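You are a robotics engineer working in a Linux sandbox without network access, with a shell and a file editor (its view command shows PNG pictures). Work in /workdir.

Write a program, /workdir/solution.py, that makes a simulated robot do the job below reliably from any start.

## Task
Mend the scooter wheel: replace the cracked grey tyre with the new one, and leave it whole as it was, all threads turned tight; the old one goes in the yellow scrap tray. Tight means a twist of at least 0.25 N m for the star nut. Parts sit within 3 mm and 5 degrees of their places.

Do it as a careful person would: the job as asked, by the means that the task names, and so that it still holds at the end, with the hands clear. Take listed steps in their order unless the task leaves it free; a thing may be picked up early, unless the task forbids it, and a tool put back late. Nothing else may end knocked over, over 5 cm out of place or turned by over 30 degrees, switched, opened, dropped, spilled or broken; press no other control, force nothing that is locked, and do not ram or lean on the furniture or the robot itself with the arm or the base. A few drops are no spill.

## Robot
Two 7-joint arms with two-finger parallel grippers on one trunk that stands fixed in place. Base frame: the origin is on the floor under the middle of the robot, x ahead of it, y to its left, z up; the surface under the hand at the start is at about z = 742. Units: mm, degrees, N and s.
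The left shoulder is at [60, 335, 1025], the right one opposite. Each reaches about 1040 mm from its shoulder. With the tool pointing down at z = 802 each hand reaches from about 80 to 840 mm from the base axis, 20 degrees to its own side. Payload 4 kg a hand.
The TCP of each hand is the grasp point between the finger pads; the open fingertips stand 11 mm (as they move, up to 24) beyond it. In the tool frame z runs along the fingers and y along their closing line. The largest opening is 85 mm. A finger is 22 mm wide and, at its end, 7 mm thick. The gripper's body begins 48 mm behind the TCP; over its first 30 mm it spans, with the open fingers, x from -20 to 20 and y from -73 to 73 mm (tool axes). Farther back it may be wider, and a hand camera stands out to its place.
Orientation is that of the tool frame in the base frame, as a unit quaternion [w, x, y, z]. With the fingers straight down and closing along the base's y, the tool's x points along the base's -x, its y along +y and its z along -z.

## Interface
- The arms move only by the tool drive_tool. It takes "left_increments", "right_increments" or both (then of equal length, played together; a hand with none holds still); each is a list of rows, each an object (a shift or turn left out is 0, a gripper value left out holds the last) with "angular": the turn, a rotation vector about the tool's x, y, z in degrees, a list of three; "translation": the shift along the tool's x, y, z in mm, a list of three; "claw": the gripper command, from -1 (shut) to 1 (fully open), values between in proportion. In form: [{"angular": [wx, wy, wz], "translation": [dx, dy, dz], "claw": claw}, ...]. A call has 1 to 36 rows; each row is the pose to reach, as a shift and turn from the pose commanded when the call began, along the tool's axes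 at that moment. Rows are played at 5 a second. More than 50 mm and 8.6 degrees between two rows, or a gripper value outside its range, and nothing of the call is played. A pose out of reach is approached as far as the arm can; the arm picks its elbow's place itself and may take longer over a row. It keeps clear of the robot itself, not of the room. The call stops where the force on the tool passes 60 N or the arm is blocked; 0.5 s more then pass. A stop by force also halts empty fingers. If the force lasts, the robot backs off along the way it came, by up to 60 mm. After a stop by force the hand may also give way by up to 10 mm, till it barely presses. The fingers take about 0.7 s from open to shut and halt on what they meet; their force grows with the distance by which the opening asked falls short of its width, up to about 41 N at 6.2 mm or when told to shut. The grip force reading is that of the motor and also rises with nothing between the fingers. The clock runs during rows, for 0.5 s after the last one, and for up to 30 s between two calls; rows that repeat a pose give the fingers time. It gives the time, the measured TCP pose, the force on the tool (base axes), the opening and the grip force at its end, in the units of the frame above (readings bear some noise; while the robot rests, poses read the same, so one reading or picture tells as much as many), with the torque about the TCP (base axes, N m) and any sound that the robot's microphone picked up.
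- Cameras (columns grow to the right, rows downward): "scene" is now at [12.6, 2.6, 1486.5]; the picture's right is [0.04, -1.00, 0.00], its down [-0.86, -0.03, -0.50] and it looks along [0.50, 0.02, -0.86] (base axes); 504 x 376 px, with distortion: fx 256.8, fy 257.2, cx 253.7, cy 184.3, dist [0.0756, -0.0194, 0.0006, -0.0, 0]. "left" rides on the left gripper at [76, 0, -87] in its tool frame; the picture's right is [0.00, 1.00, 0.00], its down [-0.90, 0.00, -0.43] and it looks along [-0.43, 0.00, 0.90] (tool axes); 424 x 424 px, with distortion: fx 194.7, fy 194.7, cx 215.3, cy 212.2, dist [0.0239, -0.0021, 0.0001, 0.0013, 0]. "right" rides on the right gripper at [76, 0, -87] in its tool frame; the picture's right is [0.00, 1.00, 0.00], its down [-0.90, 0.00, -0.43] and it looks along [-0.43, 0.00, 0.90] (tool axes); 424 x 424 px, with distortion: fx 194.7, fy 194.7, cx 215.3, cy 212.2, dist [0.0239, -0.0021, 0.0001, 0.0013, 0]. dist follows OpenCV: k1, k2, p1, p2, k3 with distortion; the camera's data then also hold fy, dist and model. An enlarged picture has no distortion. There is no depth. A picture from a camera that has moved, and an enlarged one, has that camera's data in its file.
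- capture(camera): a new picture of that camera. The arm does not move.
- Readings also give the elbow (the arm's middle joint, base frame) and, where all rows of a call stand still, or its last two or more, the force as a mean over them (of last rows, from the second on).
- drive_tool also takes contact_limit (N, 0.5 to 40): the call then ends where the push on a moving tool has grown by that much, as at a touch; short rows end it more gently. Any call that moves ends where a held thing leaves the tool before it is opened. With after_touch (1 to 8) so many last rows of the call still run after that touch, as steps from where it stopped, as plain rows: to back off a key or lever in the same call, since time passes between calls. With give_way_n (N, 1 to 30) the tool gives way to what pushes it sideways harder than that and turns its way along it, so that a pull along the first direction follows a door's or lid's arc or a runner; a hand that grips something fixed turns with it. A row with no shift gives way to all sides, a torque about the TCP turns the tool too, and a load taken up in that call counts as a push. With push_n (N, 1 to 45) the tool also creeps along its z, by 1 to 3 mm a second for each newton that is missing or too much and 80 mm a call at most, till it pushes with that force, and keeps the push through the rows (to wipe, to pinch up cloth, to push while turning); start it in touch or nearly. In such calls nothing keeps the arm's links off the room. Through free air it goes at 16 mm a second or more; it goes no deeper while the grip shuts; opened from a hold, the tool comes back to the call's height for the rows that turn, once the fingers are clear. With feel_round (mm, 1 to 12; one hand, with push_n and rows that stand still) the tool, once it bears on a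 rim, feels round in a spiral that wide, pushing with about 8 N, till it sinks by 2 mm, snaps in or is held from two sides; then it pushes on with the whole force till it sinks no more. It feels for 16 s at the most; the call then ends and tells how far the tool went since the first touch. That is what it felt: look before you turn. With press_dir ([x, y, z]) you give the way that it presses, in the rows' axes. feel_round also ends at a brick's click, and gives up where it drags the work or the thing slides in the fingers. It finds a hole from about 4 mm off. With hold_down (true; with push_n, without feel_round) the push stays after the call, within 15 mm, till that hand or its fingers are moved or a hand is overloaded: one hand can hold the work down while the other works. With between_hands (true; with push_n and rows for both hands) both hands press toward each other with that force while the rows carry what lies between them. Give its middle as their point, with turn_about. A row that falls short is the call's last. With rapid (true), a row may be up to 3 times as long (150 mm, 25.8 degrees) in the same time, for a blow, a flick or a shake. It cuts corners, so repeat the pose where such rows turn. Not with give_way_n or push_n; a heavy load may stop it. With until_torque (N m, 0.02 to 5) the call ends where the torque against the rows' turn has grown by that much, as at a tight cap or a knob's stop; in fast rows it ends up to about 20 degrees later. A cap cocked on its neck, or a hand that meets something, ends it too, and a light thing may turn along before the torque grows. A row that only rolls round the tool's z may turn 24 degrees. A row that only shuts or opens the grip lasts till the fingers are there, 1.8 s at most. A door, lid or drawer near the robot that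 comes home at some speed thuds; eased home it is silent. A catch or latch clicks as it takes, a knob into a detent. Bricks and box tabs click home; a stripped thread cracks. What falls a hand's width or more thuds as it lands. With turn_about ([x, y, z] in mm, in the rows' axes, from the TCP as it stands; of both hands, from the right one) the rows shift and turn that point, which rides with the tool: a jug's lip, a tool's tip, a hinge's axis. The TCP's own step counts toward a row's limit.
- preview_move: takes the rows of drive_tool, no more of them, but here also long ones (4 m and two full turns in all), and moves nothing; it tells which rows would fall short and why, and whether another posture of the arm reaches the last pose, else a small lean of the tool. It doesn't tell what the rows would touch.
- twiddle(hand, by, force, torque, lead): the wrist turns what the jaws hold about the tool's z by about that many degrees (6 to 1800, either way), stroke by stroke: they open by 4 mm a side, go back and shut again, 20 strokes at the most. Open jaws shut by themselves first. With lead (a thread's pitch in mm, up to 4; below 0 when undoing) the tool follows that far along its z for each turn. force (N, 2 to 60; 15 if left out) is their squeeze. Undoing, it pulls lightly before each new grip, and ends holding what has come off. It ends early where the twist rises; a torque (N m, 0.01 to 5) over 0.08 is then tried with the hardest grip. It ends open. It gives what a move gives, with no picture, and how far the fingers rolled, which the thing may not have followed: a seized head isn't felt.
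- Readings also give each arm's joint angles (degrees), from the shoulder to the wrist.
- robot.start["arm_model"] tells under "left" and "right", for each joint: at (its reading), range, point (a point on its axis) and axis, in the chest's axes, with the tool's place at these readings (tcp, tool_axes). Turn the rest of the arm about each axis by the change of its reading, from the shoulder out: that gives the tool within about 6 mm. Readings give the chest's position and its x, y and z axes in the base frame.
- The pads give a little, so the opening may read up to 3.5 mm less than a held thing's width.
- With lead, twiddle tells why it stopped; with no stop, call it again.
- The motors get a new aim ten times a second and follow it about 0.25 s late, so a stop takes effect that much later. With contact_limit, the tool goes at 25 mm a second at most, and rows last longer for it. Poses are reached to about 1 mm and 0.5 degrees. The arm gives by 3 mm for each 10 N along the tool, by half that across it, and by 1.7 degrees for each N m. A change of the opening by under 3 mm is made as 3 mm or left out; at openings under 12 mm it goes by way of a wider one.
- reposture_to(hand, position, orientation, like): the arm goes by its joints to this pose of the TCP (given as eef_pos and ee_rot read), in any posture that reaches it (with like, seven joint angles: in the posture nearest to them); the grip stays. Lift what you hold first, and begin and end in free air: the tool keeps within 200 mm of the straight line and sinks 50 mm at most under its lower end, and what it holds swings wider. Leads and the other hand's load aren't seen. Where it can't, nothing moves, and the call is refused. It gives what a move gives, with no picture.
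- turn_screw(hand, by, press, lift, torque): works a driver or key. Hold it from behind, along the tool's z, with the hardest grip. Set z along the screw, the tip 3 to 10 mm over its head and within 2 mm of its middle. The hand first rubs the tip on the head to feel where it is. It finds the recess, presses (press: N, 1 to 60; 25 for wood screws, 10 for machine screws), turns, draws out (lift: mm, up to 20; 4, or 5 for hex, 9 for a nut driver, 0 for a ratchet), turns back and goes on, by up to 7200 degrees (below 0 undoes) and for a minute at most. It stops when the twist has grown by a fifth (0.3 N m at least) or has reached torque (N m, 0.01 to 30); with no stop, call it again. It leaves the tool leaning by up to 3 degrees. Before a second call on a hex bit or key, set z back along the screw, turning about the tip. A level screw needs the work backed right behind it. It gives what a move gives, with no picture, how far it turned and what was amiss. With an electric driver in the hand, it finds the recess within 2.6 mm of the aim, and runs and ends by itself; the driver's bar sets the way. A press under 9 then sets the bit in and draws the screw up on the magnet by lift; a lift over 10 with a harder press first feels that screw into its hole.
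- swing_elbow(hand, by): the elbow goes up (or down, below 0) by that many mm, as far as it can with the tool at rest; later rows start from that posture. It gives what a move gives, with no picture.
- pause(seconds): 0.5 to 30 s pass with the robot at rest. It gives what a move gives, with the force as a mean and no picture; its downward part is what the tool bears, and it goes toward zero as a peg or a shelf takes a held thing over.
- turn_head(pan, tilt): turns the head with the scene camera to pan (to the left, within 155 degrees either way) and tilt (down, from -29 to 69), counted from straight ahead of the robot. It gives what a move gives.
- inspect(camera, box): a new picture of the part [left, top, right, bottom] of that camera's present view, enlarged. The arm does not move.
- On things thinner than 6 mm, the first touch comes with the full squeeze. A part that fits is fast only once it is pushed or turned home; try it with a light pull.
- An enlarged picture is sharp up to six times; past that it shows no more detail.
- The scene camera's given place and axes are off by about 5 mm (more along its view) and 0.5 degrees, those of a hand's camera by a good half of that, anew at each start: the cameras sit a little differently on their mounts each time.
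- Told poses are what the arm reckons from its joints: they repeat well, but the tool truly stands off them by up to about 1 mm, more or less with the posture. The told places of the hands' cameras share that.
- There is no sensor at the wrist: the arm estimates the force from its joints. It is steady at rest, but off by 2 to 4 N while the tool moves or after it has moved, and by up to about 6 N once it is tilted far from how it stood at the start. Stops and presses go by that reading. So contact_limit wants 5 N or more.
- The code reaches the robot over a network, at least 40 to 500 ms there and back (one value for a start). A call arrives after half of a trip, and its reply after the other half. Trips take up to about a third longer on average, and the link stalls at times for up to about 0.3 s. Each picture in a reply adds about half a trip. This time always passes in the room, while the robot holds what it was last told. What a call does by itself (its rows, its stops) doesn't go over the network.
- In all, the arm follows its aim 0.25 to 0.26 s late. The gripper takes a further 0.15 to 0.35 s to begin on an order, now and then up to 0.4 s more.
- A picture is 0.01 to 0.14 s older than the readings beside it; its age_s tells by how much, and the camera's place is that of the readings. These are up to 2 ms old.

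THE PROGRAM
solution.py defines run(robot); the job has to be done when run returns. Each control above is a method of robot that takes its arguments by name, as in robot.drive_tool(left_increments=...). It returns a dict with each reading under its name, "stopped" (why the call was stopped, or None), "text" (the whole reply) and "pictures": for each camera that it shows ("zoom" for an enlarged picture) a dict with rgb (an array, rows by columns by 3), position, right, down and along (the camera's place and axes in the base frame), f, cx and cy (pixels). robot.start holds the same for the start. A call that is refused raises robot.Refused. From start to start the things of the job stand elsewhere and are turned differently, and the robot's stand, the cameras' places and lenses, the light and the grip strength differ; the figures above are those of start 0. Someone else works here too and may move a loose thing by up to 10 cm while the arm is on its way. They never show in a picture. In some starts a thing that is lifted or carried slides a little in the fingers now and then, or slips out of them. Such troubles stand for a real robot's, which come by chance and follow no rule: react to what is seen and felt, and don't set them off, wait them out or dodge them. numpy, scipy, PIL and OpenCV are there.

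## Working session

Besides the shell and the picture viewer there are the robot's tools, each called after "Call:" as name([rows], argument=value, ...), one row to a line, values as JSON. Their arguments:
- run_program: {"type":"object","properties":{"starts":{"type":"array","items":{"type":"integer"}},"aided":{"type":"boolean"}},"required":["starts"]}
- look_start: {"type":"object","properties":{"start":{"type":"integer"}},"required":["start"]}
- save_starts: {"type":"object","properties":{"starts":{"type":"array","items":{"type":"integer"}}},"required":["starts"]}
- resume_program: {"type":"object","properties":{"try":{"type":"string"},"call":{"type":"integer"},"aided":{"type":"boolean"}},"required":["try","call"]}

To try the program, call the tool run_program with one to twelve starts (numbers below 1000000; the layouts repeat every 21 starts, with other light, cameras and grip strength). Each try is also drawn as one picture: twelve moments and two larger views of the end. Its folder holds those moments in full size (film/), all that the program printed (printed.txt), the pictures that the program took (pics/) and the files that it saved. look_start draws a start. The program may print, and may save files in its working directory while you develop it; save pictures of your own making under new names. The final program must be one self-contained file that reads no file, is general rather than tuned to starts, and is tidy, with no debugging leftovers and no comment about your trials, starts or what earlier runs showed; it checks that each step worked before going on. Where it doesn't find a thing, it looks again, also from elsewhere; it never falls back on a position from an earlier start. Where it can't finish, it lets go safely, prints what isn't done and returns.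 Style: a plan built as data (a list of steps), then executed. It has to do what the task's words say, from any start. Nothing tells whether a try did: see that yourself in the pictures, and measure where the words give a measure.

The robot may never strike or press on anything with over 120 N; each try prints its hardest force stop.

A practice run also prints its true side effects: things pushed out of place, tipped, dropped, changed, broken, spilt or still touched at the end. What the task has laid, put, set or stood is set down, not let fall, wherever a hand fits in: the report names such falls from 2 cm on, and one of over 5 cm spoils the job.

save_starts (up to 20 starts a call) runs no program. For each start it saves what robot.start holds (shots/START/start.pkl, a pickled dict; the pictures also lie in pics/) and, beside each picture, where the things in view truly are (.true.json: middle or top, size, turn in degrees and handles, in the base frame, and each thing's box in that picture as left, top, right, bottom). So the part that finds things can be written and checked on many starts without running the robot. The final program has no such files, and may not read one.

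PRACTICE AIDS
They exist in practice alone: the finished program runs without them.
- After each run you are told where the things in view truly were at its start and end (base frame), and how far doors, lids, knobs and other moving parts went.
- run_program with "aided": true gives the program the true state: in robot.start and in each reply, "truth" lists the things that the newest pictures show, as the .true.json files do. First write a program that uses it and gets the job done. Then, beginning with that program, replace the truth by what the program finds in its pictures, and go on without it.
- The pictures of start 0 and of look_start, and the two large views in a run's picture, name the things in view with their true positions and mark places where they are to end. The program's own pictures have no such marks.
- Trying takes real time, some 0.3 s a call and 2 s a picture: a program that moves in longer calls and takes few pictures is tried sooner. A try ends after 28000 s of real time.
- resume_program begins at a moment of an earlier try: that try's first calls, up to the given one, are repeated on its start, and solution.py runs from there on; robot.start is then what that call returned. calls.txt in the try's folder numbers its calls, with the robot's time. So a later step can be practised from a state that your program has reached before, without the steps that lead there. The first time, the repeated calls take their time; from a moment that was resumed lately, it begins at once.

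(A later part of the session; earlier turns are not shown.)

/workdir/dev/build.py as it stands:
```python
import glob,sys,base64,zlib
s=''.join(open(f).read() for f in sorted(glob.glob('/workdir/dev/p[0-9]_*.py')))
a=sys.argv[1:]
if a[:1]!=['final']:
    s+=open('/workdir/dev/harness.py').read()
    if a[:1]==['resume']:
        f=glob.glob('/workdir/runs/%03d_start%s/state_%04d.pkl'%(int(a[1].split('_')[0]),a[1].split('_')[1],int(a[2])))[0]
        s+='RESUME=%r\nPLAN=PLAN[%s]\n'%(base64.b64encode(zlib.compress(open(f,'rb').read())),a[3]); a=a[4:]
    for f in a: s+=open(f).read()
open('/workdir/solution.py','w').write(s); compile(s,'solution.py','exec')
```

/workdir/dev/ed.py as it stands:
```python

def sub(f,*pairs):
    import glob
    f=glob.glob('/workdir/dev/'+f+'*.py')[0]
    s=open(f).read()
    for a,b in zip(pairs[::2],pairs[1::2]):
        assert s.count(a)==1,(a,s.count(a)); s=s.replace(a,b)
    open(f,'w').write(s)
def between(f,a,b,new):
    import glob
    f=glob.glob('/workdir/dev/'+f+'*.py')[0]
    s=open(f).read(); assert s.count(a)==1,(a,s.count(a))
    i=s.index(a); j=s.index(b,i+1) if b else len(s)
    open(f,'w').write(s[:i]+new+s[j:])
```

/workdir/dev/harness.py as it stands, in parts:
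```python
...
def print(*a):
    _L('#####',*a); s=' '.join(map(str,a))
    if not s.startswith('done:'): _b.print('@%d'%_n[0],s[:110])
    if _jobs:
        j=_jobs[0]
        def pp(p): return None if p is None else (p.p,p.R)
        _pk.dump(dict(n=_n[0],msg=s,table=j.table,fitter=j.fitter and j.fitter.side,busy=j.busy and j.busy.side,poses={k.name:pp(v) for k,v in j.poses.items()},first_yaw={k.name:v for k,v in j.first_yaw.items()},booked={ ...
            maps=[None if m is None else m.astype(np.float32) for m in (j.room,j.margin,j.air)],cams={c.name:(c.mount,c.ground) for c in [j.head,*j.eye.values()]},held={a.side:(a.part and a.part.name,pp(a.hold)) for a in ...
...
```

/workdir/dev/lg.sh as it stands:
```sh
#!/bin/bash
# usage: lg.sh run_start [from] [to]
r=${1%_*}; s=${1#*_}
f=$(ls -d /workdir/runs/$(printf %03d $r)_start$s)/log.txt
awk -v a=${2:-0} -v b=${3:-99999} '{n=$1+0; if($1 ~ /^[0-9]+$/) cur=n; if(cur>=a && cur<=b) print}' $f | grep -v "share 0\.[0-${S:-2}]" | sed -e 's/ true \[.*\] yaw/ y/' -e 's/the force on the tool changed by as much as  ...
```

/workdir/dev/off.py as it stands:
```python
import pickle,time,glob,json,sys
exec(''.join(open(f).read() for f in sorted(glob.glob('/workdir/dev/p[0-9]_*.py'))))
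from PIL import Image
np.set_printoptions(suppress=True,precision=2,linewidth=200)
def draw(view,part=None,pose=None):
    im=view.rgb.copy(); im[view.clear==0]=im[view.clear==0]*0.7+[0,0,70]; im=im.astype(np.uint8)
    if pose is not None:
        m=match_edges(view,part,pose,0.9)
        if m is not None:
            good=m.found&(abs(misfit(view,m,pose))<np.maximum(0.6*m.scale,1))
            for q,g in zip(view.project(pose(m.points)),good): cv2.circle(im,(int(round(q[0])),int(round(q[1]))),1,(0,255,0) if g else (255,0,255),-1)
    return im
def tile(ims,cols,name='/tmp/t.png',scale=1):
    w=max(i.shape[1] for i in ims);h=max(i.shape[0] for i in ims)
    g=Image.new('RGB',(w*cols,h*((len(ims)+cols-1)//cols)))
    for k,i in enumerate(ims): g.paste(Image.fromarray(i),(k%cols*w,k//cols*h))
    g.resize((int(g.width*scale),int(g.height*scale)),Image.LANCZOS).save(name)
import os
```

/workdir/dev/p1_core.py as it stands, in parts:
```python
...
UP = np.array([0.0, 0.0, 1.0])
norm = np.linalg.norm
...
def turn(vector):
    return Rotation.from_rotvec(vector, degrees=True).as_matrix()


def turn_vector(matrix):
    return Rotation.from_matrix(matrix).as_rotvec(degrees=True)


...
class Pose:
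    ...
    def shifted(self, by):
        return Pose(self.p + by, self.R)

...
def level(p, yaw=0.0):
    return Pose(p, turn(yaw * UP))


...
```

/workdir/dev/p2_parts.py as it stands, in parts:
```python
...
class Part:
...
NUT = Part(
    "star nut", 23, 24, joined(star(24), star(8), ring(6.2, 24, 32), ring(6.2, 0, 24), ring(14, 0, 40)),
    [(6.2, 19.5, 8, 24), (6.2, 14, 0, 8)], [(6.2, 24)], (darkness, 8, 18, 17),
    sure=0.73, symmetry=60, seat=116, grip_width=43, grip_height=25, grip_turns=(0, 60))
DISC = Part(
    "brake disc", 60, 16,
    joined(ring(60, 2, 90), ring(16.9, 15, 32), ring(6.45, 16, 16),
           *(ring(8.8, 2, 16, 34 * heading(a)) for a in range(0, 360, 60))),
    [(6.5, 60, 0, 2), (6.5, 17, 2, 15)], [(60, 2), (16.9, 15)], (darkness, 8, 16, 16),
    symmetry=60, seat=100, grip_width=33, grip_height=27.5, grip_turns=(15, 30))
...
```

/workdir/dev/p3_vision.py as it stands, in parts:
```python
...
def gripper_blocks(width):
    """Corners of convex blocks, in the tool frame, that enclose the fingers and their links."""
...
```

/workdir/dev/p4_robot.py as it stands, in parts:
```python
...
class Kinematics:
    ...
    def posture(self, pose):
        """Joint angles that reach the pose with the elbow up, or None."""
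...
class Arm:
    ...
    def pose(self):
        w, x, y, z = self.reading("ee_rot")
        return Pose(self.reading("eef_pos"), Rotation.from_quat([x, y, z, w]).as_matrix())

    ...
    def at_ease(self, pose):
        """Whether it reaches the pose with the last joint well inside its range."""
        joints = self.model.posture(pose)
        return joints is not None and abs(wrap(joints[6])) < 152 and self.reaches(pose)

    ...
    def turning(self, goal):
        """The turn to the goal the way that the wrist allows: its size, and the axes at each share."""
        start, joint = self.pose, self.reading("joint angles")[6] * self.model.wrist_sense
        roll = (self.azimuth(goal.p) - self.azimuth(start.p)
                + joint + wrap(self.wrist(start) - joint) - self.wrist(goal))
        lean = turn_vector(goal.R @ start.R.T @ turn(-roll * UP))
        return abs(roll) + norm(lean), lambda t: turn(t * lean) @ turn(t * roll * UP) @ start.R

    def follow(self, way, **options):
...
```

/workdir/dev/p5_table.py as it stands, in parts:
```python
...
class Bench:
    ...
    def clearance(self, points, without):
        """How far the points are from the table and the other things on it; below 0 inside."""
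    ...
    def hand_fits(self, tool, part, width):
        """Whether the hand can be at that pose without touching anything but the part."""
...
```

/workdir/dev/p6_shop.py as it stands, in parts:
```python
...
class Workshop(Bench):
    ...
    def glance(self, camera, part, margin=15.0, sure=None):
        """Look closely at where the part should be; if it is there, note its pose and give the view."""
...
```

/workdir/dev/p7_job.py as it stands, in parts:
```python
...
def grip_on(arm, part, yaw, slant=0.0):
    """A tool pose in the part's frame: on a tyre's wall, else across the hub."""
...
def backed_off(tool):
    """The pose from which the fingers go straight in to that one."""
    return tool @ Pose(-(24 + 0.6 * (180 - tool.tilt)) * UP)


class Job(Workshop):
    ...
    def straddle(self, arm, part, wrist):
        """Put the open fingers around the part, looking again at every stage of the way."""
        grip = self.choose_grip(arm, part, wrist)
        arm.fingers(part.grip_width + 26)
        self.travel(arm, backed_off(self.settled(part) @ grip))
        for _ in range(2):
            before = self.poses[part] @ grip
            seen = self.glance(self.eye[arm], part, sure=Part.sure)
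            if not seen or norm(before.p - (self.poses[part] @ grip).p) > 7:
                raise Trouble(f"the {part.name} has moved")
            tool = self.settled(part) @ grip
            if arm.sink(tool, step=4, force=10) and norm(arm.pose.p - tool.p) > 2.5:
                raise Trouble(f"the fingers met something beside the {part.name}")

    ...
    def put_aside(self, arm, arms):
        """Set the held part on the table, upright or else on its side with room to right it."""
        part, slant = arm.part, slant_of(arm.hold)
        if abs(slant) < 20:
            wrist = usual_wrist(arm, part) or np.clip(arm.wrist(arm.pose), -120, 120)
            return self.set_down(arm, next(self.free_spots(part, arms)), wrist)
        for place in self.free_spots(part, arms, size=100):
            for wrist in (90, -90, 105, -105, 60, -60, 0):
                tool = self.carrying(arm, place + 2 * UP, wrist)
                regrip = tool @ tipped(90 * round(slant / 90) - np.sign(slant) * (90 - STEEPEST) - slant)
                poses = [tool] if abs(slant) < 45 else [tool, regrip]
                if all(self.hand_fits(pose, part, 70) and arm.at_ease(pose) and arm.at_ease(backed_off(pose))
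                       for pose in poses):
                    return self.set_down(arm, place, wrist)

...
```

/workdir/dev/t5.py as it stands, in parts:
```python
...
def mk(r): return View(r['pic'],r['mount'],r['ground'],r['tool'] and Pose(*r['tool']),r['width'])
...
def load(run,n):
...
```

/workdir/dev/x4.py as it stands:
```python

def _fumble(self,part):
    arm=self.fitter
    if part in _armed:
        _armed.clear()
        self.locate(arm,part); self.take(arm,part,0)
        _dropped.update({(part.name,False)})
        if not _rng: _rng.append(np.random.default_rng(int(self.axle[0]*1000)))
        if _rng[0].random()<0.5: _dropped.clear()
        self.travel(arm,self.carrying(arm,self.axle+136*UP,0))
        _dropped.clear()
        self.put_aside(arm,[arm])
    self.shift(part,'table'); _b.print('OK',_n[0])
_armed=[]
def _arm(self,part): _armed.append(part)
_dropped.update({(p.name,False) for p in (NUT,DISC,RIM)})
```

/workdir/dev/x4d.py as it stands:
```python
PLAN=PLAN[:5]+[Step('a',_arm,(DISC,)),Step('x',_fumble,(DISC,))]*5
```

Call:
run_program(starts=[11,22,24,35], aided=true)

```text
start 11: the program ran to its end; ended at 823 s after 254 calls; force stops 0; side effects: none; picture: runs/024_start11/film.png
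truly, at the start (base frame, mm): new tyre middle [624.0, 635.0, 759.0], turned -101.0 degrees; outer rim half middle [689.0, 290.0, 815.0], turned -79.0 degrees; brake disc middle [689.0, 290.0, 846.0], turned -79.0 degrees; star nut middle [689.0, 290.0, 866.0], turned -79.0 degrees; cracked grey tyre middle [689.0, 290.0, 792.0], turned -79.0 degrees; yellow scrap tray top [744.0, -56.0, 742.0], turned 101.0 degrees
truly, at the end (base frame, mm): new tyre middle [624.0, 636.0, 759.0], turned -101.0 degrees; outer rim half middle [689.0, 290.0, 815.0], turned -79.0 degrees; brake disc middle [689.0, 290.0, 846.0], turned -79.0 degrees; star nut middle [575.0, 368.0, 758.0], turned 31.0 degrees; cracked grey tyre middle [689.0, 290.0, 793.0], turned -79.0 degrees; yellow scrap tray top [744.0, -56.0, 742.0], turned 101.0 degrees
@61 trouble (x): DROP star nut at 81: left the tool
  @112 star nut r313 z24 tilt 179/161
@122 trouble (x): no room on the table for the star nut
  @129 star nut r192 z24 tilt 179/180
  @164 star nut r440 z20 tilt 89/90
OK 182
@195 trouble (x): DROP star nut at 128: left the tool
  @217 star nut r148 z20 tilt 89/90
@223 trouble (x): the star nut has moved
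  @227 star nut r149 z20 tilt 90/90
@232 trouble (x): the star nut has moved
  @236 star nut r149 z20 tilt 90/90
@241 trouble (x): the star nut has moved
  @245 star nut r149 z20 tilt 90/90
@250 trouble (x): the star nut has moved
@254 not done: x; a; x; a; x

start 22: the program ran to its end; ended at 929 s after 402 calls; force stops 0; side effects: none; picture: runs/024_start22/film.png
truly, at the start (base frame, mm): new tyre middle [727.0, 113.0, 768.0], turned -109.0 degrees; outer rim half middle [710.0, -143.0, 823.0], turned -96.0 degrees; brake disc middle [710.0, -143.0, 854.0], turned -96.0 degrees; star nut middle [710.0, -143.0, 874.0], turned -96.0 degrees; cracked grey tyre middle [710.0, -143.0, 801.0], turned -96.0 degrees; yellow scrap tray top [662.0, -490.0, 750.0], turned 84.0 degrees; yellow scrap tray middle [662.0, -490.0, 761.0], turned -96.0 degrees
truly, at the end (base frame, mm): new tyre middle [727.0, 113.0, 768.0], turned -109.0 degrees; outer rim half middle [710.0, -143.0, 823.0], turned -96.0 degrees; brake disc middle [710.0, -143.0, 854.0], turned -96.0 degrees; star nut middle [406.0, -484.0, 758.0], turned 152.0 degrees; cracked grey tyre middle [710.0, -143.0, 801.0], turned -96.0 degrees; yellow scrap tray top [662.0, -491.0, 750.0], turned 84.0 degrees; yellow scrap tray middle [662.0, -491.0, 761.0], turned -96.0 degrees
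@61 trouble (x): DROP star nut at 69: left the tool
  @85 star nut r174 z20 tilt 89/90
  @104 star nut r444 z21 tilt 90/90
  @122 star nut r445 z20 tilt 90/90
  @140 star nut r444 z21 tilt 90/90
  @159 star nut r409 z21 tilt 90/90
OK 178
@191 trouble (x): DROP star nut at 52: left the tool
  @196 star nut r82 z79 tilt 0/0
OK 214
@227 trouble (x): DROP star nut at 51: left the tool
  @252 star nut r175 z21 tilt 89/90
  @272 star nut r408 z20 tilt 90/90
@294 trouble (x): the right hand fell short of [ 406. -483.  815.]
@308 trouble (x): the right hand fell short of [ 406. -483.  815.]
OK 320
@334 trouble (x): DROP star nut at 145: left the tool
  @341 star nut r193 z24 tilt 179/180
  @360 star nut r420 z24 tilt 179/180
  @383 star nut r409 z20 tilt 90/90
OK 402

start 24: the program ran to its end; ended at 2140 s after 557 calls; force stops 0; side effects: sw nut on the floor; picture: runs/024_start24/film.png
truly, at the start (base frame, mm): new tyre middle [552.0, 428.0, 762.0], turned -150.0 degrees; outer rim half middle [717.0, 186.0, 818.0], turned -81.0 degrees; brake disc middle [717.0, 186.0, 849.0], turned -81.0 degrees; star nut middle [717.0, 186.0, 869.0], turned -81.0 degrees; cracked grey tyre middle [717.0, 186.0, 795.0], turned -81.0 degrees; yellow scrap tray top [761.0, -162.0, 745.0], turned 99.0 degrees
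truly, at the end (base frame, mm): new tyre middle [552.0, 428.0, 762.0], turned -150.0 degrees; outer rim half middle [717.0, 186.0, 818.0], turned -81.0 degrees; brake disc middle [718.0, 186.0, 849.0], turned -81.0 degrees; cracked grey tyre middle [717.0, 186.0, 796.0], turned -81.0 degrees; yellow scrap tray top [761.0, -162.0, 745.0], turned 99.0 degrees
@61 trouble (x): DROP star nut at 32: left the tool
@193 trouble (x): the star nut is not to be found
@313 trouble (x): the star nut is not to be found
@434 trouble (x): the star nut is not to be found
@553 trouble (x): the star nut is not to be found
@557 not done: x; a; x; a; x; a; x

start 35: the program ran to its end; ended at 602 s after 206 calls; force stops 0; side effects: none; picture: runs/024_start35/film.png
truly, at the start (base frame, mm): new tyre middle [747.0, 159.0, 754.0], turned -61.0 degrees; outer rim half middle [711.0, -225.0, 810.0], turned -103.0 degrees; brake disc middle [711.0, -225.0, 840.0], turned -103.0 degrees; star nut middle [711.0, -225.0, 860.0], turned -103.0 degrees; cracked grey tyre middle [711.0, -225.0, 787.0], turned -103.0 degrees; yellow scrap tray top [625.0, -564.0, 736.0], turned 77.0 degrees
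truly, at the end (base frame, mm): new tyre middle [747.0, 159.0, 754.0], turned -61.0 degrees; outer rim half middle [711.0, -225.0, 810.0], turned -103.0 degrees; brake disc middle [711.0, -224.0, 840.0], turned -103.0 degrees; star nut middle [606.0, -113.0, 744.0], turned -92.0 degrees; cracked grey tyre middle [711.0, -225.0, 787.0], turned -103.0 degrees; yellow scrap tray top [625.0, -564.0, 736.0], turned 77.0 degrees; leaflet middle [1041.0, -14.0, 865.0], turned -102.0 degrees
@60 trouble (x): DROP star nut at 116: left the tool
OK 85
@99 trouble (x): DROP star nut at 66: left the tool
  @104 star nut r42 z101 tilt 0/0
OK 122
@136 trouble (x): DROP star nut at 50: left the tool
  @161 star nut r29 z122 tilt 89/90
OK 185
@199 trouble (x): DROP star nut at 127: left the tool
OK 206
```

```bash
cd /workdir/dev && W=190 S=4 ./lg.sh 24_11 112 128; echo; W=190 S=3 ./lg.sh 24_11 217 224
```

```text
    112 locate/hunt/rummage star nut [454.99 497.28 760.71] yaw -34.1 tilt 179.8 share 0.92 
    112 locate/hunt/rummage star nut [454.99 497.28 760.71] yaw -34.1 tilt 179.8 share 0.92 
    112 locate/hunt/rummage star nut [454.99 497.28 760.7 ] yaw 25.9 tilt 179.9 share 0.93 
    112 locate/hunt/rummage star nut [454.99 497.28 760.71] yaw -94.1 tilt 179.8 share 0.93 
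    112 locate/hunt/rummage star nut [454.91 497.34 728.72] yaw 25.9 tilt 0.2 share 0.77 
    112 locate/hunt/rummage star nut [454.99 497.28 760.71] yaw -94.1 tilt 179.8 share 0.93 
    112 locate/hunt/rummage star nut [454.99 497.28 760.71] yaw -94.1 tilt 179.8 share 0.93 
    112 locate/hunt/rummage star nut [454.9  497.34 728.73] yaw -94.1 tilt 0.2 share 0.77 
    112 locate/hunt/rummage star nut [454.91 497.34 728.73] yaw -34.1 tilt 0.2 share 0.78 
    112 locate/hunt/rummage star nut [454.91 497.34 728.73] yaw -34.1 tilt 0.2 share 0.78 
    112 locate/hunt/rummage star nut [454.9  497.34 728.72] yaw 25.9 tilt 0.2 share 0.77 
    112 locate/hunt/rummage star nut [454.89 497.34 728.74] yaw -94.1 tilt 0.2 share 0.77 
    112 locate/hunt/rummage star nut [454.99 497.28 760.71] yaw 25.9 tilt 179.8 share 0.93 
    112 locate/hunt/rummage star nut [454.89 497.34 728.73] yaw -94.1 tilt 0.2 share 0.77 
    112 locate/hunt/rummage star nut [454.89 497.34 728.73] yaw -94.1 tilt 0.2 share 0.77 
    112 locate/hunt/rummage star nut [454.99 497.28 760.71] yaw -94.1 tilt 179.8 share 0.93 
    112 locate/hunt/rummage star nut [454.99 497.28 760.7 ] yaw 25.9 tilt 179.9 share 0.93 
113 t514 take/straddle/fingers l [440.3 449.3 836.3] yaw -112.6 tilt 0.2 F [0.6 -0.4 0.3] Tz -0.09 w 68.8 g 0.1 J347 -55 112 87
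114 t516 straddle/travel/raise_elbow l [440.5 448.6 835.9] yaw -112.6 tilt 0.3 F [-1.1 0.2 0.3] Tz -0.02 w 68.8 g 0.0 J347 -23 112 112 left hand out of reach approached as far as the arm can
115 t522 take/straddle/travel l [454.2 497.6 785.7] yaw 26.0 tilt 0.4 F [1.1 -0.8 0.1] Tz 0.04 w 68.8 g 0.1 J347 15 110 13
    116 take/straddle/glance star nut [454.79 496.82 760.51] yaw 26.0 tilt 179.9 share 0.92 
    116 take/straddle/glance star nut [454.84 496.78 728.58] yaw 26.0 tilt 0.1 share 0.83 
117 t524 take/straddle/sink l [455.8 496.4 761.7] yaw 26.1 tilt 0.1 F [-0.2 1.3 0.1] Tz -0.02 w 68.8 g 0.1 J347 14 110 14
    118 take/straddle/glance star nut [454.98 496.85 760.41] yaw 26.0 tilt 180.0 share 0.96 
    118 take/straddle/glance star nut [454.97 496.87 728.43] yaw 26.0 tilt 0.0 share 0.70 
119 t525 take/straddle/sink l [454.4 497.1 761.0] yaw 26.1 tilt 0.1 F [-0.1 0.4 -0.2] Tz 0.03 w 68.8 g 0.1 J347 14 110 14
120 t527 shift/take/fingers l [454.4 497.1 761.1] yaw 26.1 tilt 0.0 F [0.1 0.3 -0.3] Tz 0.02 w 41.6 g 38.1 J347 14 110 14
121 t529 shift/take l [454.5 497.2 776.1] yaw 26.1 tilt 0.1 F [-0.5 -0.7 -2.1] Tz -0.35 w 41.6 g 38.6 J347 15 110 13
    122 take/check_hold/glance star nut [454.81 497.18 775.75] yaw 26.1 tilt 179.9 share 0.98 ERR [-0.2 -0.8 -1.2] y 26.0 tilt 180
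    122 take/check_hold/glance star nut [454.89 497.23 743.84] yaw 26.1 tilt 0.1 share 0.69 ERR [-0.1 -0.8 -9.2] y 26.0 tilt 180
##### trouble (x): no room on the table for the star nut
123 t536 recover/travel l [588.6 454.1 771.9] yaw 13.2 tilt 0.2 F [-0.9 0.2 0.0] Tz -0.18 w 41.6 g 38.2 J347 15 86 12
124 t538 recover/sink l [589.3 454.5 761.0] yaw 13.2 tilt 0.2 F [-0.3 0.1 -0.7] Tz -0.03 w 41.6 g 38.4 J347 14 86 12 stopped in row 7: TOUCH
125 t539 recover/let_go/fingers l [588.7 454.1 760.8] yaw 13.2 tilt 0.2 F [-0.3 -0.4 -0.5] Tz -0.04 w 54.7 g 0.1 J347 14 86 12
126 t540 recover/let_go/move l [589.3 454.3 791.1] yaw 13.2 tilt 0.2 F [0.8 -0.4 -0.5] Tz -0.1 w 54.7 g 0.1 J347 15 85 11
127 t542 locate/hover/travel l [589.5 454.5 858.4] yaw 13.2 tilt 0.2 F [0.4 -0.6 -0.1] Tz -0.14 w 54.7 g 0.1 J347 16 82 10
128 t543 shift/locate/fingers l [589.4 454.5 858.3] yaw 13.2 tilt 0.2 F [0.4 -0.5 0.0] Tz -0.14 w 85.1 g 0.1 J347 16 82 10

    217 locate/hunt/rummage star nut [569.42 378.06 757.31] yaw -150.2 tilt 90.0 share 0.95 ERR [ 0.4 -0.3 -0.7] y 31.0 tilt 90
    217 locate/hunt/rummage star nut [569.43 378.07 757.31] yaw -150.2 tilt 90.0 share 0.95 ERR [ 0.4 -0.3 -0.7] y 31.0 tilt 90
    217 locate/hunt/rummage star nut [569.42 378.06 757.31] yaw -150.1 tilt 90.0 share 0.95 ERR [ 0.4 -0.3 -0.7] y 31.0 tilt 90
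    217 locate/hunt/rummage star nut [569.42 378.06 757.31] yaw -150.2 tilt 90.0 share 0.95 ERR [ 0.4 -0.3 -0.7] y 31.0 tilt 90
    217 locate/hunt/rummage star nut [569.43 378.06 757.31] yaw 29.8 tilt 90.0 share 0.95 ERR [ 0.4 -0.3 -0.7] y 31.0 tilt 90
    217 locate/hunt/rummage star nut [569.42 378.06 757.31] yaw -150.2 tilt 90.0 share 0.95 ERR [ 0.4 -0.3 -0.7] y 31.0 tilt 90
    217 locate/hunt/rummage star nut [574.16 372.12 743.62] yaw -146.9 tilt 34.4 share 0.50 ERR [ 1.9 -2.1 -4.5] y 31.0 tilt 90
    217 locate/hunt/rummage star nut [574.36 371.91 743.25] yaw -88.1 tilt 34.1 share 0.51 ERR [ 2.1 -2.2 -4.8] y 31.0 tilt 90
    217 locate/hunt/rummage star nut [585.32 350.23 757.39] yaw -150.5 tilt 90.2 share 0.66 ERR [ 4.4 -7.4 -0.6] y 31.0 tilt 90
    217 locate/hunt/rummage star nut [585.33 350.24 757.35] yaw -150.0 tilt 90.1 share 0.67 ERR [ 4.4 -7.3 -0.7] y 31.0 tilt 90
    217 locate/hunt/rummage star nut [585.32 350.23 757.39] yaw -150.5 tilt 90.2 share 0.66 ERR [ 4.4 -7.4 -0.6] y 31.0 tilt 90
    217 locate/hunt/rummage star nut [585.32 350.23 757.39] yaw -150.5 tilt 90.2 share 0.66 ERR [ 4.4 -7.4 -0.6] y 31.0 tilt 90
    217 locate/hunt/rummage star nut [585.32 350.23 757.37] yaw 30.0 tilt 90.1 share 0.67 ERR [ 4.4 -7.3 -0.7] y 31.0 tilt 90
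    217 locate/hunt/rummage star nut [585.32 350.23 757.4 ] yaw -150.6 tilt 90.2 share 0.66 ERR [ 4.4 -7.4 -0.6] y 31.0 tilt 90
    217 locate/hunt/rummage star nut [581.43 355.59 769.83] yaw -146.8 tilt 144.9 share 0.44 ERR [ 3.6 -6.1  2. ] y 31.0 tilt 90
    217 locate/hunt/rummage star nut [581.65 355.61 769.74] yaw -88.5 tilt 145.3 share 0.41 ERR [ 3.8 -6.2  1.9] y 31.0 tilt 90
    217 locate/hunt/rummage star nut [569.42 378.06 757.31] yaw -150.2 tilt 90.0 share 0.95 ERR [ 0.4 -0.3 -0.7] y 31.0 tilt 90
218 t764 take/straddle/fingers l [543.6 398.6 913.4] yaw 138.2 tilt 0.3 F [0.0 -0.3 0.6] Tz -0.01 w 69.2 g 0.1 J347 21 90 -119
219 t770 take/straddle/travel l [571.5 372.5 855.9] yaw -26.5 tilt 0.6 F [0.2 1.1 0.8] Tz -0.08 w 69.2 g 0.1 J347 -23 87 17
220 t773 take/straddle/travel l [576.0 366.4 793.3] yaw -60.0 tilt 0.8 F [-0.7 0.3 1.1] Tz 0.01 w 69.2 g 0.1 J347 -28 89 43
    221 take/straddle/glance star nut [569.02 377.71 757.06] yaw -148.9 tilt 90.1 share 0.75 ERR [ 0.2 -0.6 -1. ] y 31.0 tilt 90
    221 take/straddle/glance star nut [585.48 350.14 757.12] yaw -149.2 tilt 90.0 share 0.51 ERR [ 4.4 -7.5 -0.9] y 31.0 tilt 90
222 t776 take/straddle/sink l [576.6 366.1 768.4] yaw -59.5 tilt 0.4 F [0.4 -0.1 0.2] Tz 0.04 w 69.2 g 0.0 J347 -27 90 41
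    223 take/straddle/glance star nut [569.91 377.16 757.87] yaw -150.7 tilt 89.6 share 0.42 ERR [ 0.9 -1.2 -0.1] y 31.0 tilt 90
    223 take/straddle/glance star nut [585.34 350.2  757.08] yaw -149.2 tilt 89.9 share 0.42 ERR [ 4.2 -7.5 -0.9] y 31.0 tilt 90
##### trouble (x): the star nut has moved
224 t779 recover/let_go/fingers l [576.7 366.2 768.7] yaw -59.5 tilt 0.3 F [0.5 0.0 0.2] Tz 0.06 w 82.3 g 0.0 J347 -27 90 41
```

```bash
cd /workdir/dev && W=190 S=7 ./lg.sh 24_22 94 112 | grep -v "fingers"; echo;  W=230 S=7 ./lg.sh 24_22 284 297
```

```text
94 t424 shift/take r [722.5 -329.1 791.9] yaw -61.6 tilt 11.7 F [0.3 0.0 -1.4] Tz -0.03 w 42.4 g 39.9 J347 18 22 -60
    95 take/check_hold/glance star nut [ 713.7  -318.21  780.96] yaw 28.7 tilt 90.0 share 0.98 ERR [-0.5  0.3 -1. ] y 29.0 tilt 90
96 t431 put_aside/set_down/travel r [404.8 -485.7 790.3] yaw -113.7 tilt 0.6 F [0.4 0.6 -0.4] Tz -0.01 w 42.4 g 39.2 J347 25 120 -61
    97 set_down/check_hold/glance star nut [ 410.44 -473.22  778.86] yaw -23.3 tilt 89.9 share 0.98 ERR [-0.3 -0.2 -1.1] y -24.0 tilt 90
98 t432 set_down/lower/sink r [404.3 -485.3 781.5] yaw -114.2 tilt 0.1 F [-0.7 0.7 -0.1] Tz 0.06 w 42.4 g 39.4 J347 24 120 -61
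99 t434 set_down/lower/sink r [404.4 -485.4 777.9] yaw -113.9 tilt 0.5 F [-0.6 0.0 0.8] Tz -0.08 w 42.4 g 39.5 J347 24 120 -60 stopped in row 6: TOUCH
101 t437 set_down/let_go/move r [404.9 -485.0 808.4] yaw -113.8 tilt 0.5 F [-0.5 0.2 -1.1] Tz -0.14 w 55.2 g 0.2 J347 27 119 -63
102 t438 locate/hover/travel r [409.6 -473.0 827.6] yaw -111.8 tilt 0.2 F [-0.8 -1.3 0.2] Tz 0.09 w 55.2 g 0.0 J347 29 118 -66
    104 shift/locate/glance star nut [ 414.39 -474.58  765.82] yaw -23.9 tilt 90.0 share 0.97 ERR [-0.5  0.4 -1.2] y -24.0 tilt 90
106 t443 take/straddle/travel r [407.0 -485.8 803.8] yaw -113.9 tilt 3.1 F [-0.4 0.9 0.1] Tz -0.15 w 69.1 g 0.0 J347 26 122 -61
    107 take/straddle/glance star nut [ 414.43 -474.68  765.97] yaw -23.9 tilt 90.0 share 0.96 ERR [-0.4  0.3 -1. ] y -24.0 tilt 90
108 t445 take/straddle/sink r [408.8 -486.7 776.6] yaw -113.9 tilt 3.1 F [0.5 0.3 0.1] Tz 0.18 w 69.1 g 0.0 J347 22 122 -58
    109 take/straddle/glance star nut [ 414.42 -474.53  765.89] yaw -24.0 tilt 90.0 share 0.95 ERR [-0.5  0.5 -1.1] y -24.0 tilt 90
110 t446 take/straddle/sink r [408.8 -486.4 778.1] yaw -113.9 tilt 3.6 F [-0.1 0.5 1.2] Tz 0.03 w 69.1 g 0.0 J347 22 123 -58
112 t450 shift/take r [408.4 -486.4 792.7] yaw -113.9 tilt 3.8 F [0.0 0.7 -0.7] Tz -0.15 w 43.2 g 39.6 J347 24 122 -60

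    284 set_down/check_hold/glance star nut [ 404.02 -485.17  758.09] yaw 103.9 tilt 2.3 share 1.00 ERR [0.3 1.2 0.1] y -16.0 tilt 2
285 t743 set_down/lower/sink r [402.2 -489.4 775.8] yaw -114.1 tilt 40.3 F [-1.3 0.8 2.2] Tz -0.03 w 43.2 g 37.2 J347 -88 108 60
286 t745 set_down/lower/sink r [403.2 -489.0 771.0] yaw -113.5 tilt 40.3 F [-1.4 -0.3 2.4] Tz 0.13 w 43.2 g 37.8 J347 -87 108 61 stopped in row 8: TOUCH
287 t746 set_down/let_go/fingers r [403.3 -489.1 771.0] yaw -114.0 tilt 40.1 F [-1.8 -0.7 2.3] Tz 0.08 w 56.8 g 0.1 J347 -87 108 60
288 t747 set_down/let_go/move r [395.8 -506.6 794.3] yaw -114.0 tilt 40.1 F [-1.4 0.0 0.5] Tz -0.02 w 56.8 g 0.1 J347 -89 106 63
289 t750 hover/travel/raise_elbow r [395.7 -506.9 793.6] yaw -114.0 tilt 40.1 F [-1.1 -0.7 1.2] Tz 0.11 w 56.8 g 0.1 J347 -55 106 101
290 t753 locate/hover/travel r [388.4 -493.7 837.7] yaw -165.5 tilt 37.4 F [-2.6 2.1 1.4] Tz -0.18 w 56.8 g 0.2 J347 -50 145 60 right hand out of reach approached as far as the arm can: row 12 (row 12: joint 4 5 at its end (1 is a
291 t754 hover/travel/raise_elbow r [388.5 -493.6 838.2] yaw -165.5 tilt 37.4 F [-2.3 1.6 1.0] Tz 0.06 w 56.8 g 0.1 J347 -46 145 49 right hand out of reach approached as far as the arm can: row 1
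292 t755 locate/hover/travel r [389.5 -494.1 838.5] yaw -166.0 tilt 36.9 F [-2.1 1.7 1.6] Tz -0.07 w 56.8 g 0.1 J347 -49 145 57 right hand out of reach approached as far as the arm can: row 1 (row 1: joint 4 5 at its end (1 is at 
293 t756 locate/hover/travel r [389.2 -494.7 839.1] yaw -166.9 tilt 36.9 F [-2.1 1.1 1.0] Tz -0.01 w 56.8 g 0.1 J347 -49 145 56 right hand out of reach approached as far as the arm can: row 1 (row 1: joint 4 5 at its end (1 is at 
294 t757 locate/hover/travel r [390.5 -495.2 839.3] yaw -167.4 tilt 36.9 F [-3.5 2.0 1.2] Tz -0.04 w 56.8 g 0.0 J347 -49 145 56 right hand out of reach approached as far as the arm can: row 1 (row 1: joint 4 5 at its end (1 is at 
##### trouble (x): the right hand fell short of [ 406. -483.  815.]
295 t758 recover/let_go/fingers r [390.7 -495.3 839.4] yaw -167.7 tilt 36.4 F [-2.8 2.0 2.1] Tz -0.14 w 70.1 g 0.1 J347 -49 145 56
296 t759 recover/let_go/move r [391.1 -496.1 839.2] yaw -168.6 tilt 36.4 F [-1.7 2.0 2.3] Tz -0.13 w 70.1 g 0.1 J347 -48 145 55 right hand out of reach approached as far as the arm can: row 1 (row 1: joint 4 5 at its end (1 is at 
297 t759 recover/let_go/move r [391.4 -497.1 839.9] yaw -169.0 tilt 36.4 F [-3.0 1.9 1.9] Tz -0.08 w 70.1 g 0.0 J347 -48 145 54 right hand out of reach approached as far as the arm can: row 1 (row 1: joint 4 5 at its end (1 is at 
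```

```bash
cd /workdir/dev && cat > t18.py <<'E'
from t5 import *
A=pickle.load(open('/workdir/runs/024_start22/views.pkl','rb'))
for n in (104,122,140,159):
    j=load('24_22',n); a=[a for a in A if a['n']==n][0]; f=max(a['fits'],key=lambda f:f[3]); j.poses[NUT]=pose=Pose(f[1],f[2]); arm=j.fitter
    print(n,pose.p-j.table*UP)
    for yaw in range(0,360,15):
      for sl in (38,-38):
        tool=pose@grip_on(arm,NUT,yaw,sl)
        if tool.R[2,2]<-0.55 and tool.R[2,0]>0:
            before=backed_off(tool)
            corners=lambda w:np.vstack(list(gripper_blocks(w)))
            print(' ',yaw,sl,round(180-tool.tilt),[j.hand_fits(s,NUT,43+p) for s,p in [(tool, 0), (tool, 26), (before, 26), (before.shifted(35 * UP), 26)]],[j.clearance(tool(corners(w)),NUT).min().round(1) for w in (43,69)],arm.at_ease(tool),arm.at_ease(before),arm.model.posture(before))
E
python t18.py
```

```text
104 [ 414.39 -474.58   21.02]
  30 -38 53 [np.False_, np.True_, np.True_, np.True_] [np.float64(-2.0), np.float64(-1.2)] True True [-59.28  56.87   0.    89.56 -35.49  78.88 141.37]
  45 -38 52 [np.True_, np.True_, np.True_, np.True_] [np.float64(2.2), np.float64(5.0)] False False [-63.42  53.04   0.   100.19 -41.93  70.44 161.55]
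  60 -38 54 [np.False_, np.False_, np.True_, np.True_] [np.float64(-4.7), np.float64(-5.4)] False False [-68.54  51.99   0.   108.99 -49.95  65.35 184.66]
122 [ 409.36 -471.74   20.85]
  30 -38 53 [np.False_, np.True_, np.True_, np.True_] [np.float64(-2.2), np.float64(-1.4)] True True [-59.5   56.57   0.    90.5  -35.24  78.49 142.03]
  45 -38 52 [np.True_, np.True_, np.True_, np.True_] [np.float64(2.0), np.float64(4.8)] False False [-63.73  52.83   0.   100.99 -41.67  70.16 162.23]
  60 -38 54 [np.False_, np.False_, np.True_, np.True_] [np.float64(-4.9), np.float64(-5.6)] False False [-68.94  51.86   0.   109.65 -49.62  65.16 185.34]
140 [ 409.89 -471.28   21.15]
  30 -38 53 [np.False_, np.True_, np.True_, np.True_] [np.float64(-1.8), np.float64(-1.0)] True True [-59.62  56.4    0.    90.95 -35.52  78.16 142.09]
  45 -38 52 [np.True_, np.True_, np.True_, np.True_] [np.float64(2.2), np.float64(5.0)] False False [-63.84  52.66   0.   101.44 -42.02  69.85 162.38]
  60 -38 54 [np.False_, np.False_, np.True_, np.True_] [np.float64(-4.6), np.float64(-5.3)] False False [-69.05  51.73   0.   110.13 -50.04  64.88 185.6 ]
159 [426.04 151.14  21.02]
  30 -38 53 [np.False_, np.True_, np.True_, np.True_] [np.float64(-2.2), np.float64(-1.4)] True True [  82.38   67.      0.     61.68   50.     80.13 -146.79]
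  45 -38 52 [np.True_, np.True_, np.True_, np.True_] [np.float64(2.3), np.float64(5.2)] True True [  79.94   74.34    0.     42.31   44.11   93.33 -124.32]
  60 -38 54 [np.False_, np.False_, np.True_, np.True_] [np.float64(-4.6), np.float64(-5.2)] True False None
```

```bash
cd /workdir/dev && python - <<'E'
from ed import *
sub('p7','''            for wrist in (90, -90, 105, -105, 60, -60, 0):
''','''            for wrist in (90, -90, 105, -105, 60, -60, 125, -125, 0):
''','''                poses = [tool] if abs(slant) < 45 else [tool, regrip]
''','''                camera_up = level(np.zeros(3), 180 * (regrip.R[2, 0] < 0))
                poses = [tool] if abs(slant) < 45 else [tool, regrip @ camera_up]
''','''        for _ in range(2):
            before = self.poses[part] @ grip
            seen = self.glance(self.eye[arm], part, sure=Part.sure)
''','''        for sure in (0.55, 0.35):
            before = self.poses[part] @ grip
            seen = self.glance(self.eye[arm], part, sure=sure)
''')
sub('p4','''        lean = turn_vector(goal.R @ start.R.T @ turn(-roll * UP))
        return abs(roll) + norm(lean), lambda t: turn(t * lean) @ turn(t * roll * UP) @ start.R
''','''        lean = turn_vector(goal.R @ turn(roll * UP) @ start.R.T)
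        return abs(roll) + norm(lean), lambda t: turn(t * lean) @ start.R @ turn(-t * roll * UP)
''')
E
python build.py x3.py x4.py x4d.py
```

```text
(no output)
```

Call:
run_program(starts=[11,22,24,35], aided=true)

```text
start 11: the program ran to its end; ended at 729 s after 276 calls; force stops 0; side effects: none; picture: runs/025_start11/film.png
truly, at the start (base frame, mm): new tyre middle [624.0, 635.0, 759.0], turned -101.0 degrees; outer rim half middle [689.0, 290.0, 815.0], turned -79.0 degrees; brake disc middle [689.0, 290.0, 846.0], turned -79.0 degrees; star nut middle [689.0, 290.0, 866.0], turned -79.0 degrees; cracked grey tyre middle [689.0, 290.0, 792.0], turned -79.0 degrees; yellow scrap tray top [744.0, -56.0, 742.0], turned 101.0 degrees
truly, at the end (base frame, mm): new tyre middle [624.0, 635.0, 759.0], turned -101.0 degrees; outer rim half middle [690.0, 290.0, 815.0], turned -79.0 degrees; brake disc middle [480.0, 354.0, 746.0], turned 113.0 degrees; star nut middle [589.0, 455.0, 750.0], turned 63.0 degrees; cracked grey tyre middle [690.0, 290.0, 793.0], turned -79.0 degrees; yellow scrap tray top [744.0, -56.0, 742.0], turned 101.0 degrees
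@80 trouble (x): DROP brake disc at 164: left the tool
OK 87
@100 trouble (x): DROP brake disc at 120: left the tool
OK 125
@139 trouble (x): DROP brake disc at 126: left the tool
  @160 brake disc r110 z53 tilt 62/62
OK 178
@192 trouble (x): DROP brake disc at 146: left the tool
  @213 brake disc r109 z53 tilt 63/63
OK 232
@247 trouble (x): DROP brake disc at 48: left the tool
OK 276

start 22: the program ran to its end; ended at 2640 s after 695 calls; force stops 0; side effects: none; picture: runs/025_start22/film.png
truly, at the start (base frame, mm): new tyre middle [727.0, 113.0, 768.0], turned -109.0 degrees; outer rim half middle [710.0, -143.0, 823.0], turned -96.0 degrees; brake disc middle [710.0, -143.0, 854.0], turned -96.0 degrees; star nut middle [710.0, -143.0, 874.0], turned -96.0 degrees; cracked grey tyre middle [710.0, -143.0, 801.0], turned -96.0 degrees; yellow scrap tray top [662.0, -490.0, 750.0], turned 84.0 degrees; yellow scrap tray middle [662.0, -490.0, 761.0], turned -96.0 degrees
truly, at the end (base frame, mm): new tyre middle [727.0, 113.0, 768.0], turned -109.0 degrees; outer rim half middle [711.0, -144.0, 823.0], turned -96.0 degrees; brake disc middle [622.0, -69.0, 804.0], turned -122.0 degrees; star nut middle [616.0, -298.0, 758.0], turned 6.0 degrees; cracked grey tyre middle [710.0, -144.0, 801.0], turned -96.0 degrees; yellow scrap tray top [662.0, -490.0, 750.0], turned 84.0 degrees
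@80 trouble (x): DROP brake disc at 52: left the tool
  @91 brake disc r80 z80 tilt 0/0
OK 109
@123 trouble (x): DROP brake disc at 127: left the tool
@319 trouble (x): the brake disc is not to be found
@501 trouble (x): the brake disc is not to be found
@671 trouble (x): the brake disc is not to be found
  @691 brake disc r116 z32 tilt 106/75
@691 trouble (x): the right hand cannot get at the brake disc
@695 not done: x; a; x; a; x; a; x

start 24: the program ran to its end; ended at 716 s after 283 calls; force stops 0; side effects: none; picture: runs/025_start24/film.png
truly, at the start (base frame, mm): new tyre middle [552.0, 428.0, 762.0], turned -150.0 degrees; outer rim half middle [717.0, 186.0, 818.0], turned -81.0 degrees; brake disc middle [717.0, 186.0, 849.0], turned -81.0 degrees; star nut middle [717.0, 186.0, 869.0], turned -81.0 degrees; cracked grey tyre middle [717.0, 186.0, 795.0], turned -81.0 degrees; yellow scrap tray top [761.0, -162.0, 745.0], turned 99.0 degrees
truly, at the end (base frame, mm): new tyre middle [552.0, 428.0, 762.0], turned -150.0 degrees; outer rim half middle [718.0, 186.0, 818.0], turned -81.0 degrees; brake disc middle [519.0, 231.0, 749.0], turned -89.0 degrees; star nut middle [403.0, 161.0, 753.0], turned 27.0 degrees; cracked grey tyre middle [718.0, 185.0, 796.0], turned -81.0 degrees; yellow scrap tray top [761.0, -162.0, 745.0], turned 99.0 degrees
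@57 trouble (take off the brake disc): stopped in row 7 (left hand): the held thing left the tool; the commanded p
@93 trouble (x): DROP brake disc at 32: left the tool
OK 100
@113 trouble (x): DROP brake disc at 84: left the tool
  @134 brake disc r116 z48 tilt 55/55
OK 152
@166 trouble (x): DROP brake disc at 187: left the tool
OK 191
@205 trouble (x): DROP brake disc at 86: left the tool
  @226 brake disc r82 z79 tilt 0/0
OK 244
@258 trouble (x): DROP brake disc at 178: left the tool
OK 283

start 35: the program ran to its end; ended at 948 s after 417 calls; force stops 0; side effects: none; picture: runs/025_start35/film.png
truly, at the start (base frame, mm): new tyre middle [747.0, 159.0, 754.0], turned -61.0 degrees; outer rim half middle [711.0, -225.0, 810.0], turned -103.0 degrees; brake disc middle [711.0, -225.0, 840.0], turned -103.0 degrees; star nut middle [711.0, -225.0, 860.0], turned -103.0 degrees; cracked grey tyre middle [711.0, -225.0, 787.0], turned -103.0 degrees; yellow scrap tray top [625.0, -564.0, 736.0], turned 77.0 degrees
truly, at the end (base frame, mm): new tyre middle [747.0, 159.0, 754.0], turned -61.0 degrees; outer rim half middle [712.0, -225.0, 810.0], turned -102.0 degrees; brake disc middle [618.0, -151.0, 787.0], turned -122.0 degrees; star nut middle [611.0, -369.0, 744.0], turned 1.0 degrees; cracked grey tyre middle [713.0, -225.0, 787.0], turned -101.0 degrees; yellow scrap tray top [625.0, -564.0, 736.0], turned 77.0 degrees
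@81 trouble (x): DROP brake disc at 170: left the tool
@92 trouble (x): the fingers met something beside the brake disc
OK 118
@132 trouble (x): DROP brake disc at 182: left the tool
OK 157
@171 trouble (x): DROP brake disc at 127: left the tool
OK 196
@210 trouble (x): DROP brake disc at 165: left the tool
OK 237
@250 trouble (x): DROP brake disc at 86: left the tool
@316 trouble (x): the right hand fell short of [ 684. -130.  922.]
  @351 brake disc r112 z50 tilt 58/58
@360 trouble (x): the right hand fell short of [ 577. -112.  835.]
  @373 brake disc r112 z49 tilt 58/58
@382 trouble (x): the right hand fell short of [ 577. -112.  834.]
  @395 brake disc r112 z49 tilt 58/58
@404 trouble (x): the right hand fell short of [ 577. -112.  834.]
@417 not done: x
```

```bash
cd /workdir/dev && W=260 S=9 ./lg.sh 25_35 310 319 | grep -v share; echo; W=260 S=9 ./lg.sh 25_35 350 363 | grep -v share; cat > t19.py <<'E'
from t5 import *
A=pickle.load(open('/workdir/runs/025_start22/views.pkl','rb'))
R=[a for a in A if 123<a['n']<175 and 'circle' in a['who']]
ims=[]
for a in R[:9]:
    f=max(a['fits'],key=lambda f:f[3]); v=mk(a); print(a['n'],a['who'],f[1],round(Pose(f[1],f[2]).tilt),round(f[3],2),a['truth'].get('brake disc',{}).get('centre')); ims.append(draw(v,DISC,Pose(f[1],f[2])))
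tile(ims,3,scale=0.85)
E
python t19.py
```

```text
310 t775 circle/hover/travel r [678.2 -137.3 921.8] yaw 4.7 tilt 0.1 F [-2.9 -1.8 -2.5] Tz -0.01 w 85.3 g 0.0 J347 97 47 -38 right hand out of reach approached as far as the arm can: row 20 (row 20: joint 1 at its end (1 is at the shoulder); short by 5.0 mm an
311 t776 hover/travel/raise_elbow r [678.2 -137.3 922.2] yaw 4.7 tilt 0.1 F [-2.9 -1.9 -2.5] Tz -0.01 w 85.3 g 0.1 J347 97 47 -38 right hand out of reach approached as far as the arm can: row 1
312 t777 circle/hover/travel r [680.2 -136.5 921.3] yaw 8.0 tilt 0.3 F [-2.8 -0.8 -1.7] Tz 0.03 w 85.3 g 0.0 J347 97 47 -34 right hand out of reach approached as far as the arm can: row 2 (row 2: joint 1 at its end (1 is at the shoulder); short by 5.0 mm and 5
313 t778 hover/travel/raise_elbow r [680.1 -136.5 921.4] yaw 7.9 tilt 0.4 F [-2.8 -0.8 -1.7] Tz 0.03 w 85.3 g 0.0 J347 97 47 -34 right hand out of reach approached as far as the arm can: row 1
314 t778 circle/hover/travel r [680.6 -137.2 921.7] yaw 9.5 tilt 0.4 F [-2.5 -1.1 -2.1] Tz 0.03 w 85.3 g 0.1 J347 97 46 -33 right hand out of reach approached as far as the arm can: row 1 (row 1: joint 1 at its end (1 is at the shoulder); short by 4.0 mm and 4
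315 t779 hover/travel/raise_elbow r [680.6 -137.3 922.0] yaw 9.4 tilt 0.3 F [-2.5 -1.1 -2.1] Tz 0.03 w 85.3 g 0.1 J347 97 46 -33 right hand out of reach approached as far as the arm can: row 1
316 t780 circle/hover/travel r [681.6 -137.4 921.9] yaw 10.6 tilt 0.4 F [-3.3 -1.3 -2.0] Tz -0.05 w 85.3 g 0.0 J347 97 46 -32 right hand out of reach approached as far as the arm can: row 1 (row 1: joint 1 at its end (1 is at the shoulder); short by 4.0 mm and
##### trouble (x): the right hand fell short of [ 684. -130.  922.]
317 t781 recover/let_go/fingers r [681.6 -137.4 921.8] yaw 10.4 tilt 0.4 F [-3.3 -1.3 -2.0] Tz -0.05 w 85.3 g 0.1 J347 97 46 -32
318 t782 recover/let_go/move r [681.7 -137.7 928.6] yaw 10.4 tilt 0.8 F [-1.7 -2.1 -3.8] Tz -0.11 w 85.3 g 0.1 J347 96 46 -31 right hand out of reach approached as far as the arm can: row 1 (row 1: joint 1 at its end (1 is at the shoulder); short by 4.0 mm and
319 t783 recover/let_go/move r [681.9 -139.4 932.6] yaw 10.1 tilt 0.9 F [-2.0 -2.1 -3.2] Tz -0.1 w 85.3 g 0.1 J347 96 46 -32 right hand out of reach approached as far as the arm can: row 1 (row 1: joint 1 at its end (1 is at the shoulder); short by 7.0 mm and 

350 t863 circle/hover/travel r [594.1 -193.1 919.6] yaw -115.9 tilt 0.3 F [0.0 -0.9 -3.4] Tz -0.02 w 85.3 g 0.1 J347 135 76 -151
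352 t870 take/straddle/fingers r [594.1 -193.2 919.5] yaw -115.9 tilt 0.3 F [0.0 -1.0 -3.4] Tz -0.03 w 59.0 g 0.1 J347 135 76 -151
353 t871 straddle/travel/raise_elbow r [594.3 -193.1 919.9] yaw -115.9 tilt 0.3 F [0.0 -1.7 -4.0] Tz 0.04 w 59.0 g 0.0 J347 148 76 -144 right hand out of reach approached as far as the arm can: row 1
354 t876 take/straddle/travel r [582.5 -143.2 870.2] yaw -53.0 tilt 30.4 F [-1.7 -1.0 -1.6] Tz 0.32 w 59.0 g 0.0 J347 89 94 -137 right hand out of reach approached as far as the arm can: row 17 (row 17: joint 1 at its end (1 is at the shoulder); short by 5.0 m
355 t877 straddle/travel/raise_elbow r [582.6 -143.2 870.7] yaw -52.9 tilt 30.6 F [-1.1 -1.9 -1.7] Tz 0.16 w 59.0 g 0.0 J347 96 94 -138 right hand out of reach approached as far as the arm can: row 1
356 t878 take/straddle/travel r [582.6 -143.5 870.8] yaw -52.4 tilt 30.5 F [-1.5 -1.4 -2.7] Tz 0.27 w 59.0 g 0.1 J347 92 94 -137 right hand out of reach approached as far as the arm can: row 1 (row 1: joint 1 at its end (1 is at the shoulder); short by 3.0 mm 
357 t878 straddle/travel/raise_elbow r [582.5 -143.4 870.5] yaw -52.4 tilt 30.5 F [-1.2 -1.2 -2.6] Tz 0.18 w 59.0 g 0.0 J347 95 94 -137 right hand out of reach approached as far as the arm can: row 1
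358 t879 take/straddle/travel r [582.3 -144.2 870.5] yaw -52.2 tilt 30.6 F [0.3 -0.8 -2.5] Tz 0.16 w 59.0 g 0.0 J347 95 94 -137 right hand out of reach approached as far as the arm can: row 1 (row 1: joint 1 at its end (1 is at the shoulder); short by 4.0 mm a
359 t880 straddle/travel/raise_elbow r [582.3 -144.3 870.7] yaw -52.2 tilt 30.6 F [0.3 -0.8 -2.5] Tz 0.17 w 59.0 g 0.1 J347 95 94 -137 right hand out of reach approached as far as the arm can: row 1
360 t881 take/straddle/travel r [582.4 -144.4 870.9] yaw -51.7 tilt 30.7 F [0.4 -0.1 -2.6] Tz 0.17 w 59.0 g 0.1 J347 94 94 -137 right hand out of reach approached as far as the arm can: row 1 (row 1: joint 1 at its end (1 is at the shoulder); short by 3.0 mm a
##### trouble (x): the right hand fell short of [ 577. -112.  835.]
361 t882 recover/let_go/fingers r [582.3 -144.3 870.8] yaw -51.7 tilt 30.7 F [0.4 -0.1 -2.6] Tz 0.17 w 72.4 g 0.1 J347 94 94 -137
362 t883 recover/let_go/move r [581.3 -144.7 874.0] yaw -52.2 tilt 30.6 F [0.0 -1.1 -4.1] Tz 0.09 w 72.4 g 0.0 J347 94 94 -137 right hand out of reach approached as far as the arm can: row 1 (row 1: joint 1 at its end (1 is at the shoulder); short by 7.0 mm an
363 t884 recover/let_go/move r [579.5 -144.4 876.1] yaw -52.2 tilt 30.6 F [0.6 -1.4 -4.0] Tz 0.06 w 72.4 g 0.1 J347 94 94 -137 right hand out of reach approached as far as the arm can: row 1 (row 1: joint 1 at its end (1 is at the shoulder); short by 11.0 mm a
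134 hunt/circle/whole [626.34  40.04 773.55] 61 0.56 [622.0, -69.0, 804.0]
136 hunt/circle/whole [647.46  79.16 793.76] 76 0.65 [622.0, -69.0, 804.0]
138 hunt/circle/whole [618.35 100.02 795.55] 88 0.62 [622.0, -69.0, 804.0]
140 hunt/circle/close_up [655.14  65.4  794.02] 78 0.29 [622.0, -69.0, 804.0]
142 hunt/circle/close_up [655.47  64.75 793.69] 78 0.48 [622.0, -69.0, 804.0]
144 hunt/circle/close_up [652.5   70.19 794.79] 77 0.3 [622.0, -69.0, 804.0]
146 hunt/circle/close_up [633.86 -80.15 787.26] 70 0.36 [622.0, -69.0, 804.0]
148 hunt/circle/close_up [642.2  -80.53 781.05] 81 0.49 [622.0, -69.0, 804.0]
150 hunt/circle/close_up [640.66 -81.66 778.59] 80 0.54 [622.0, -69.0, 804.0]
```

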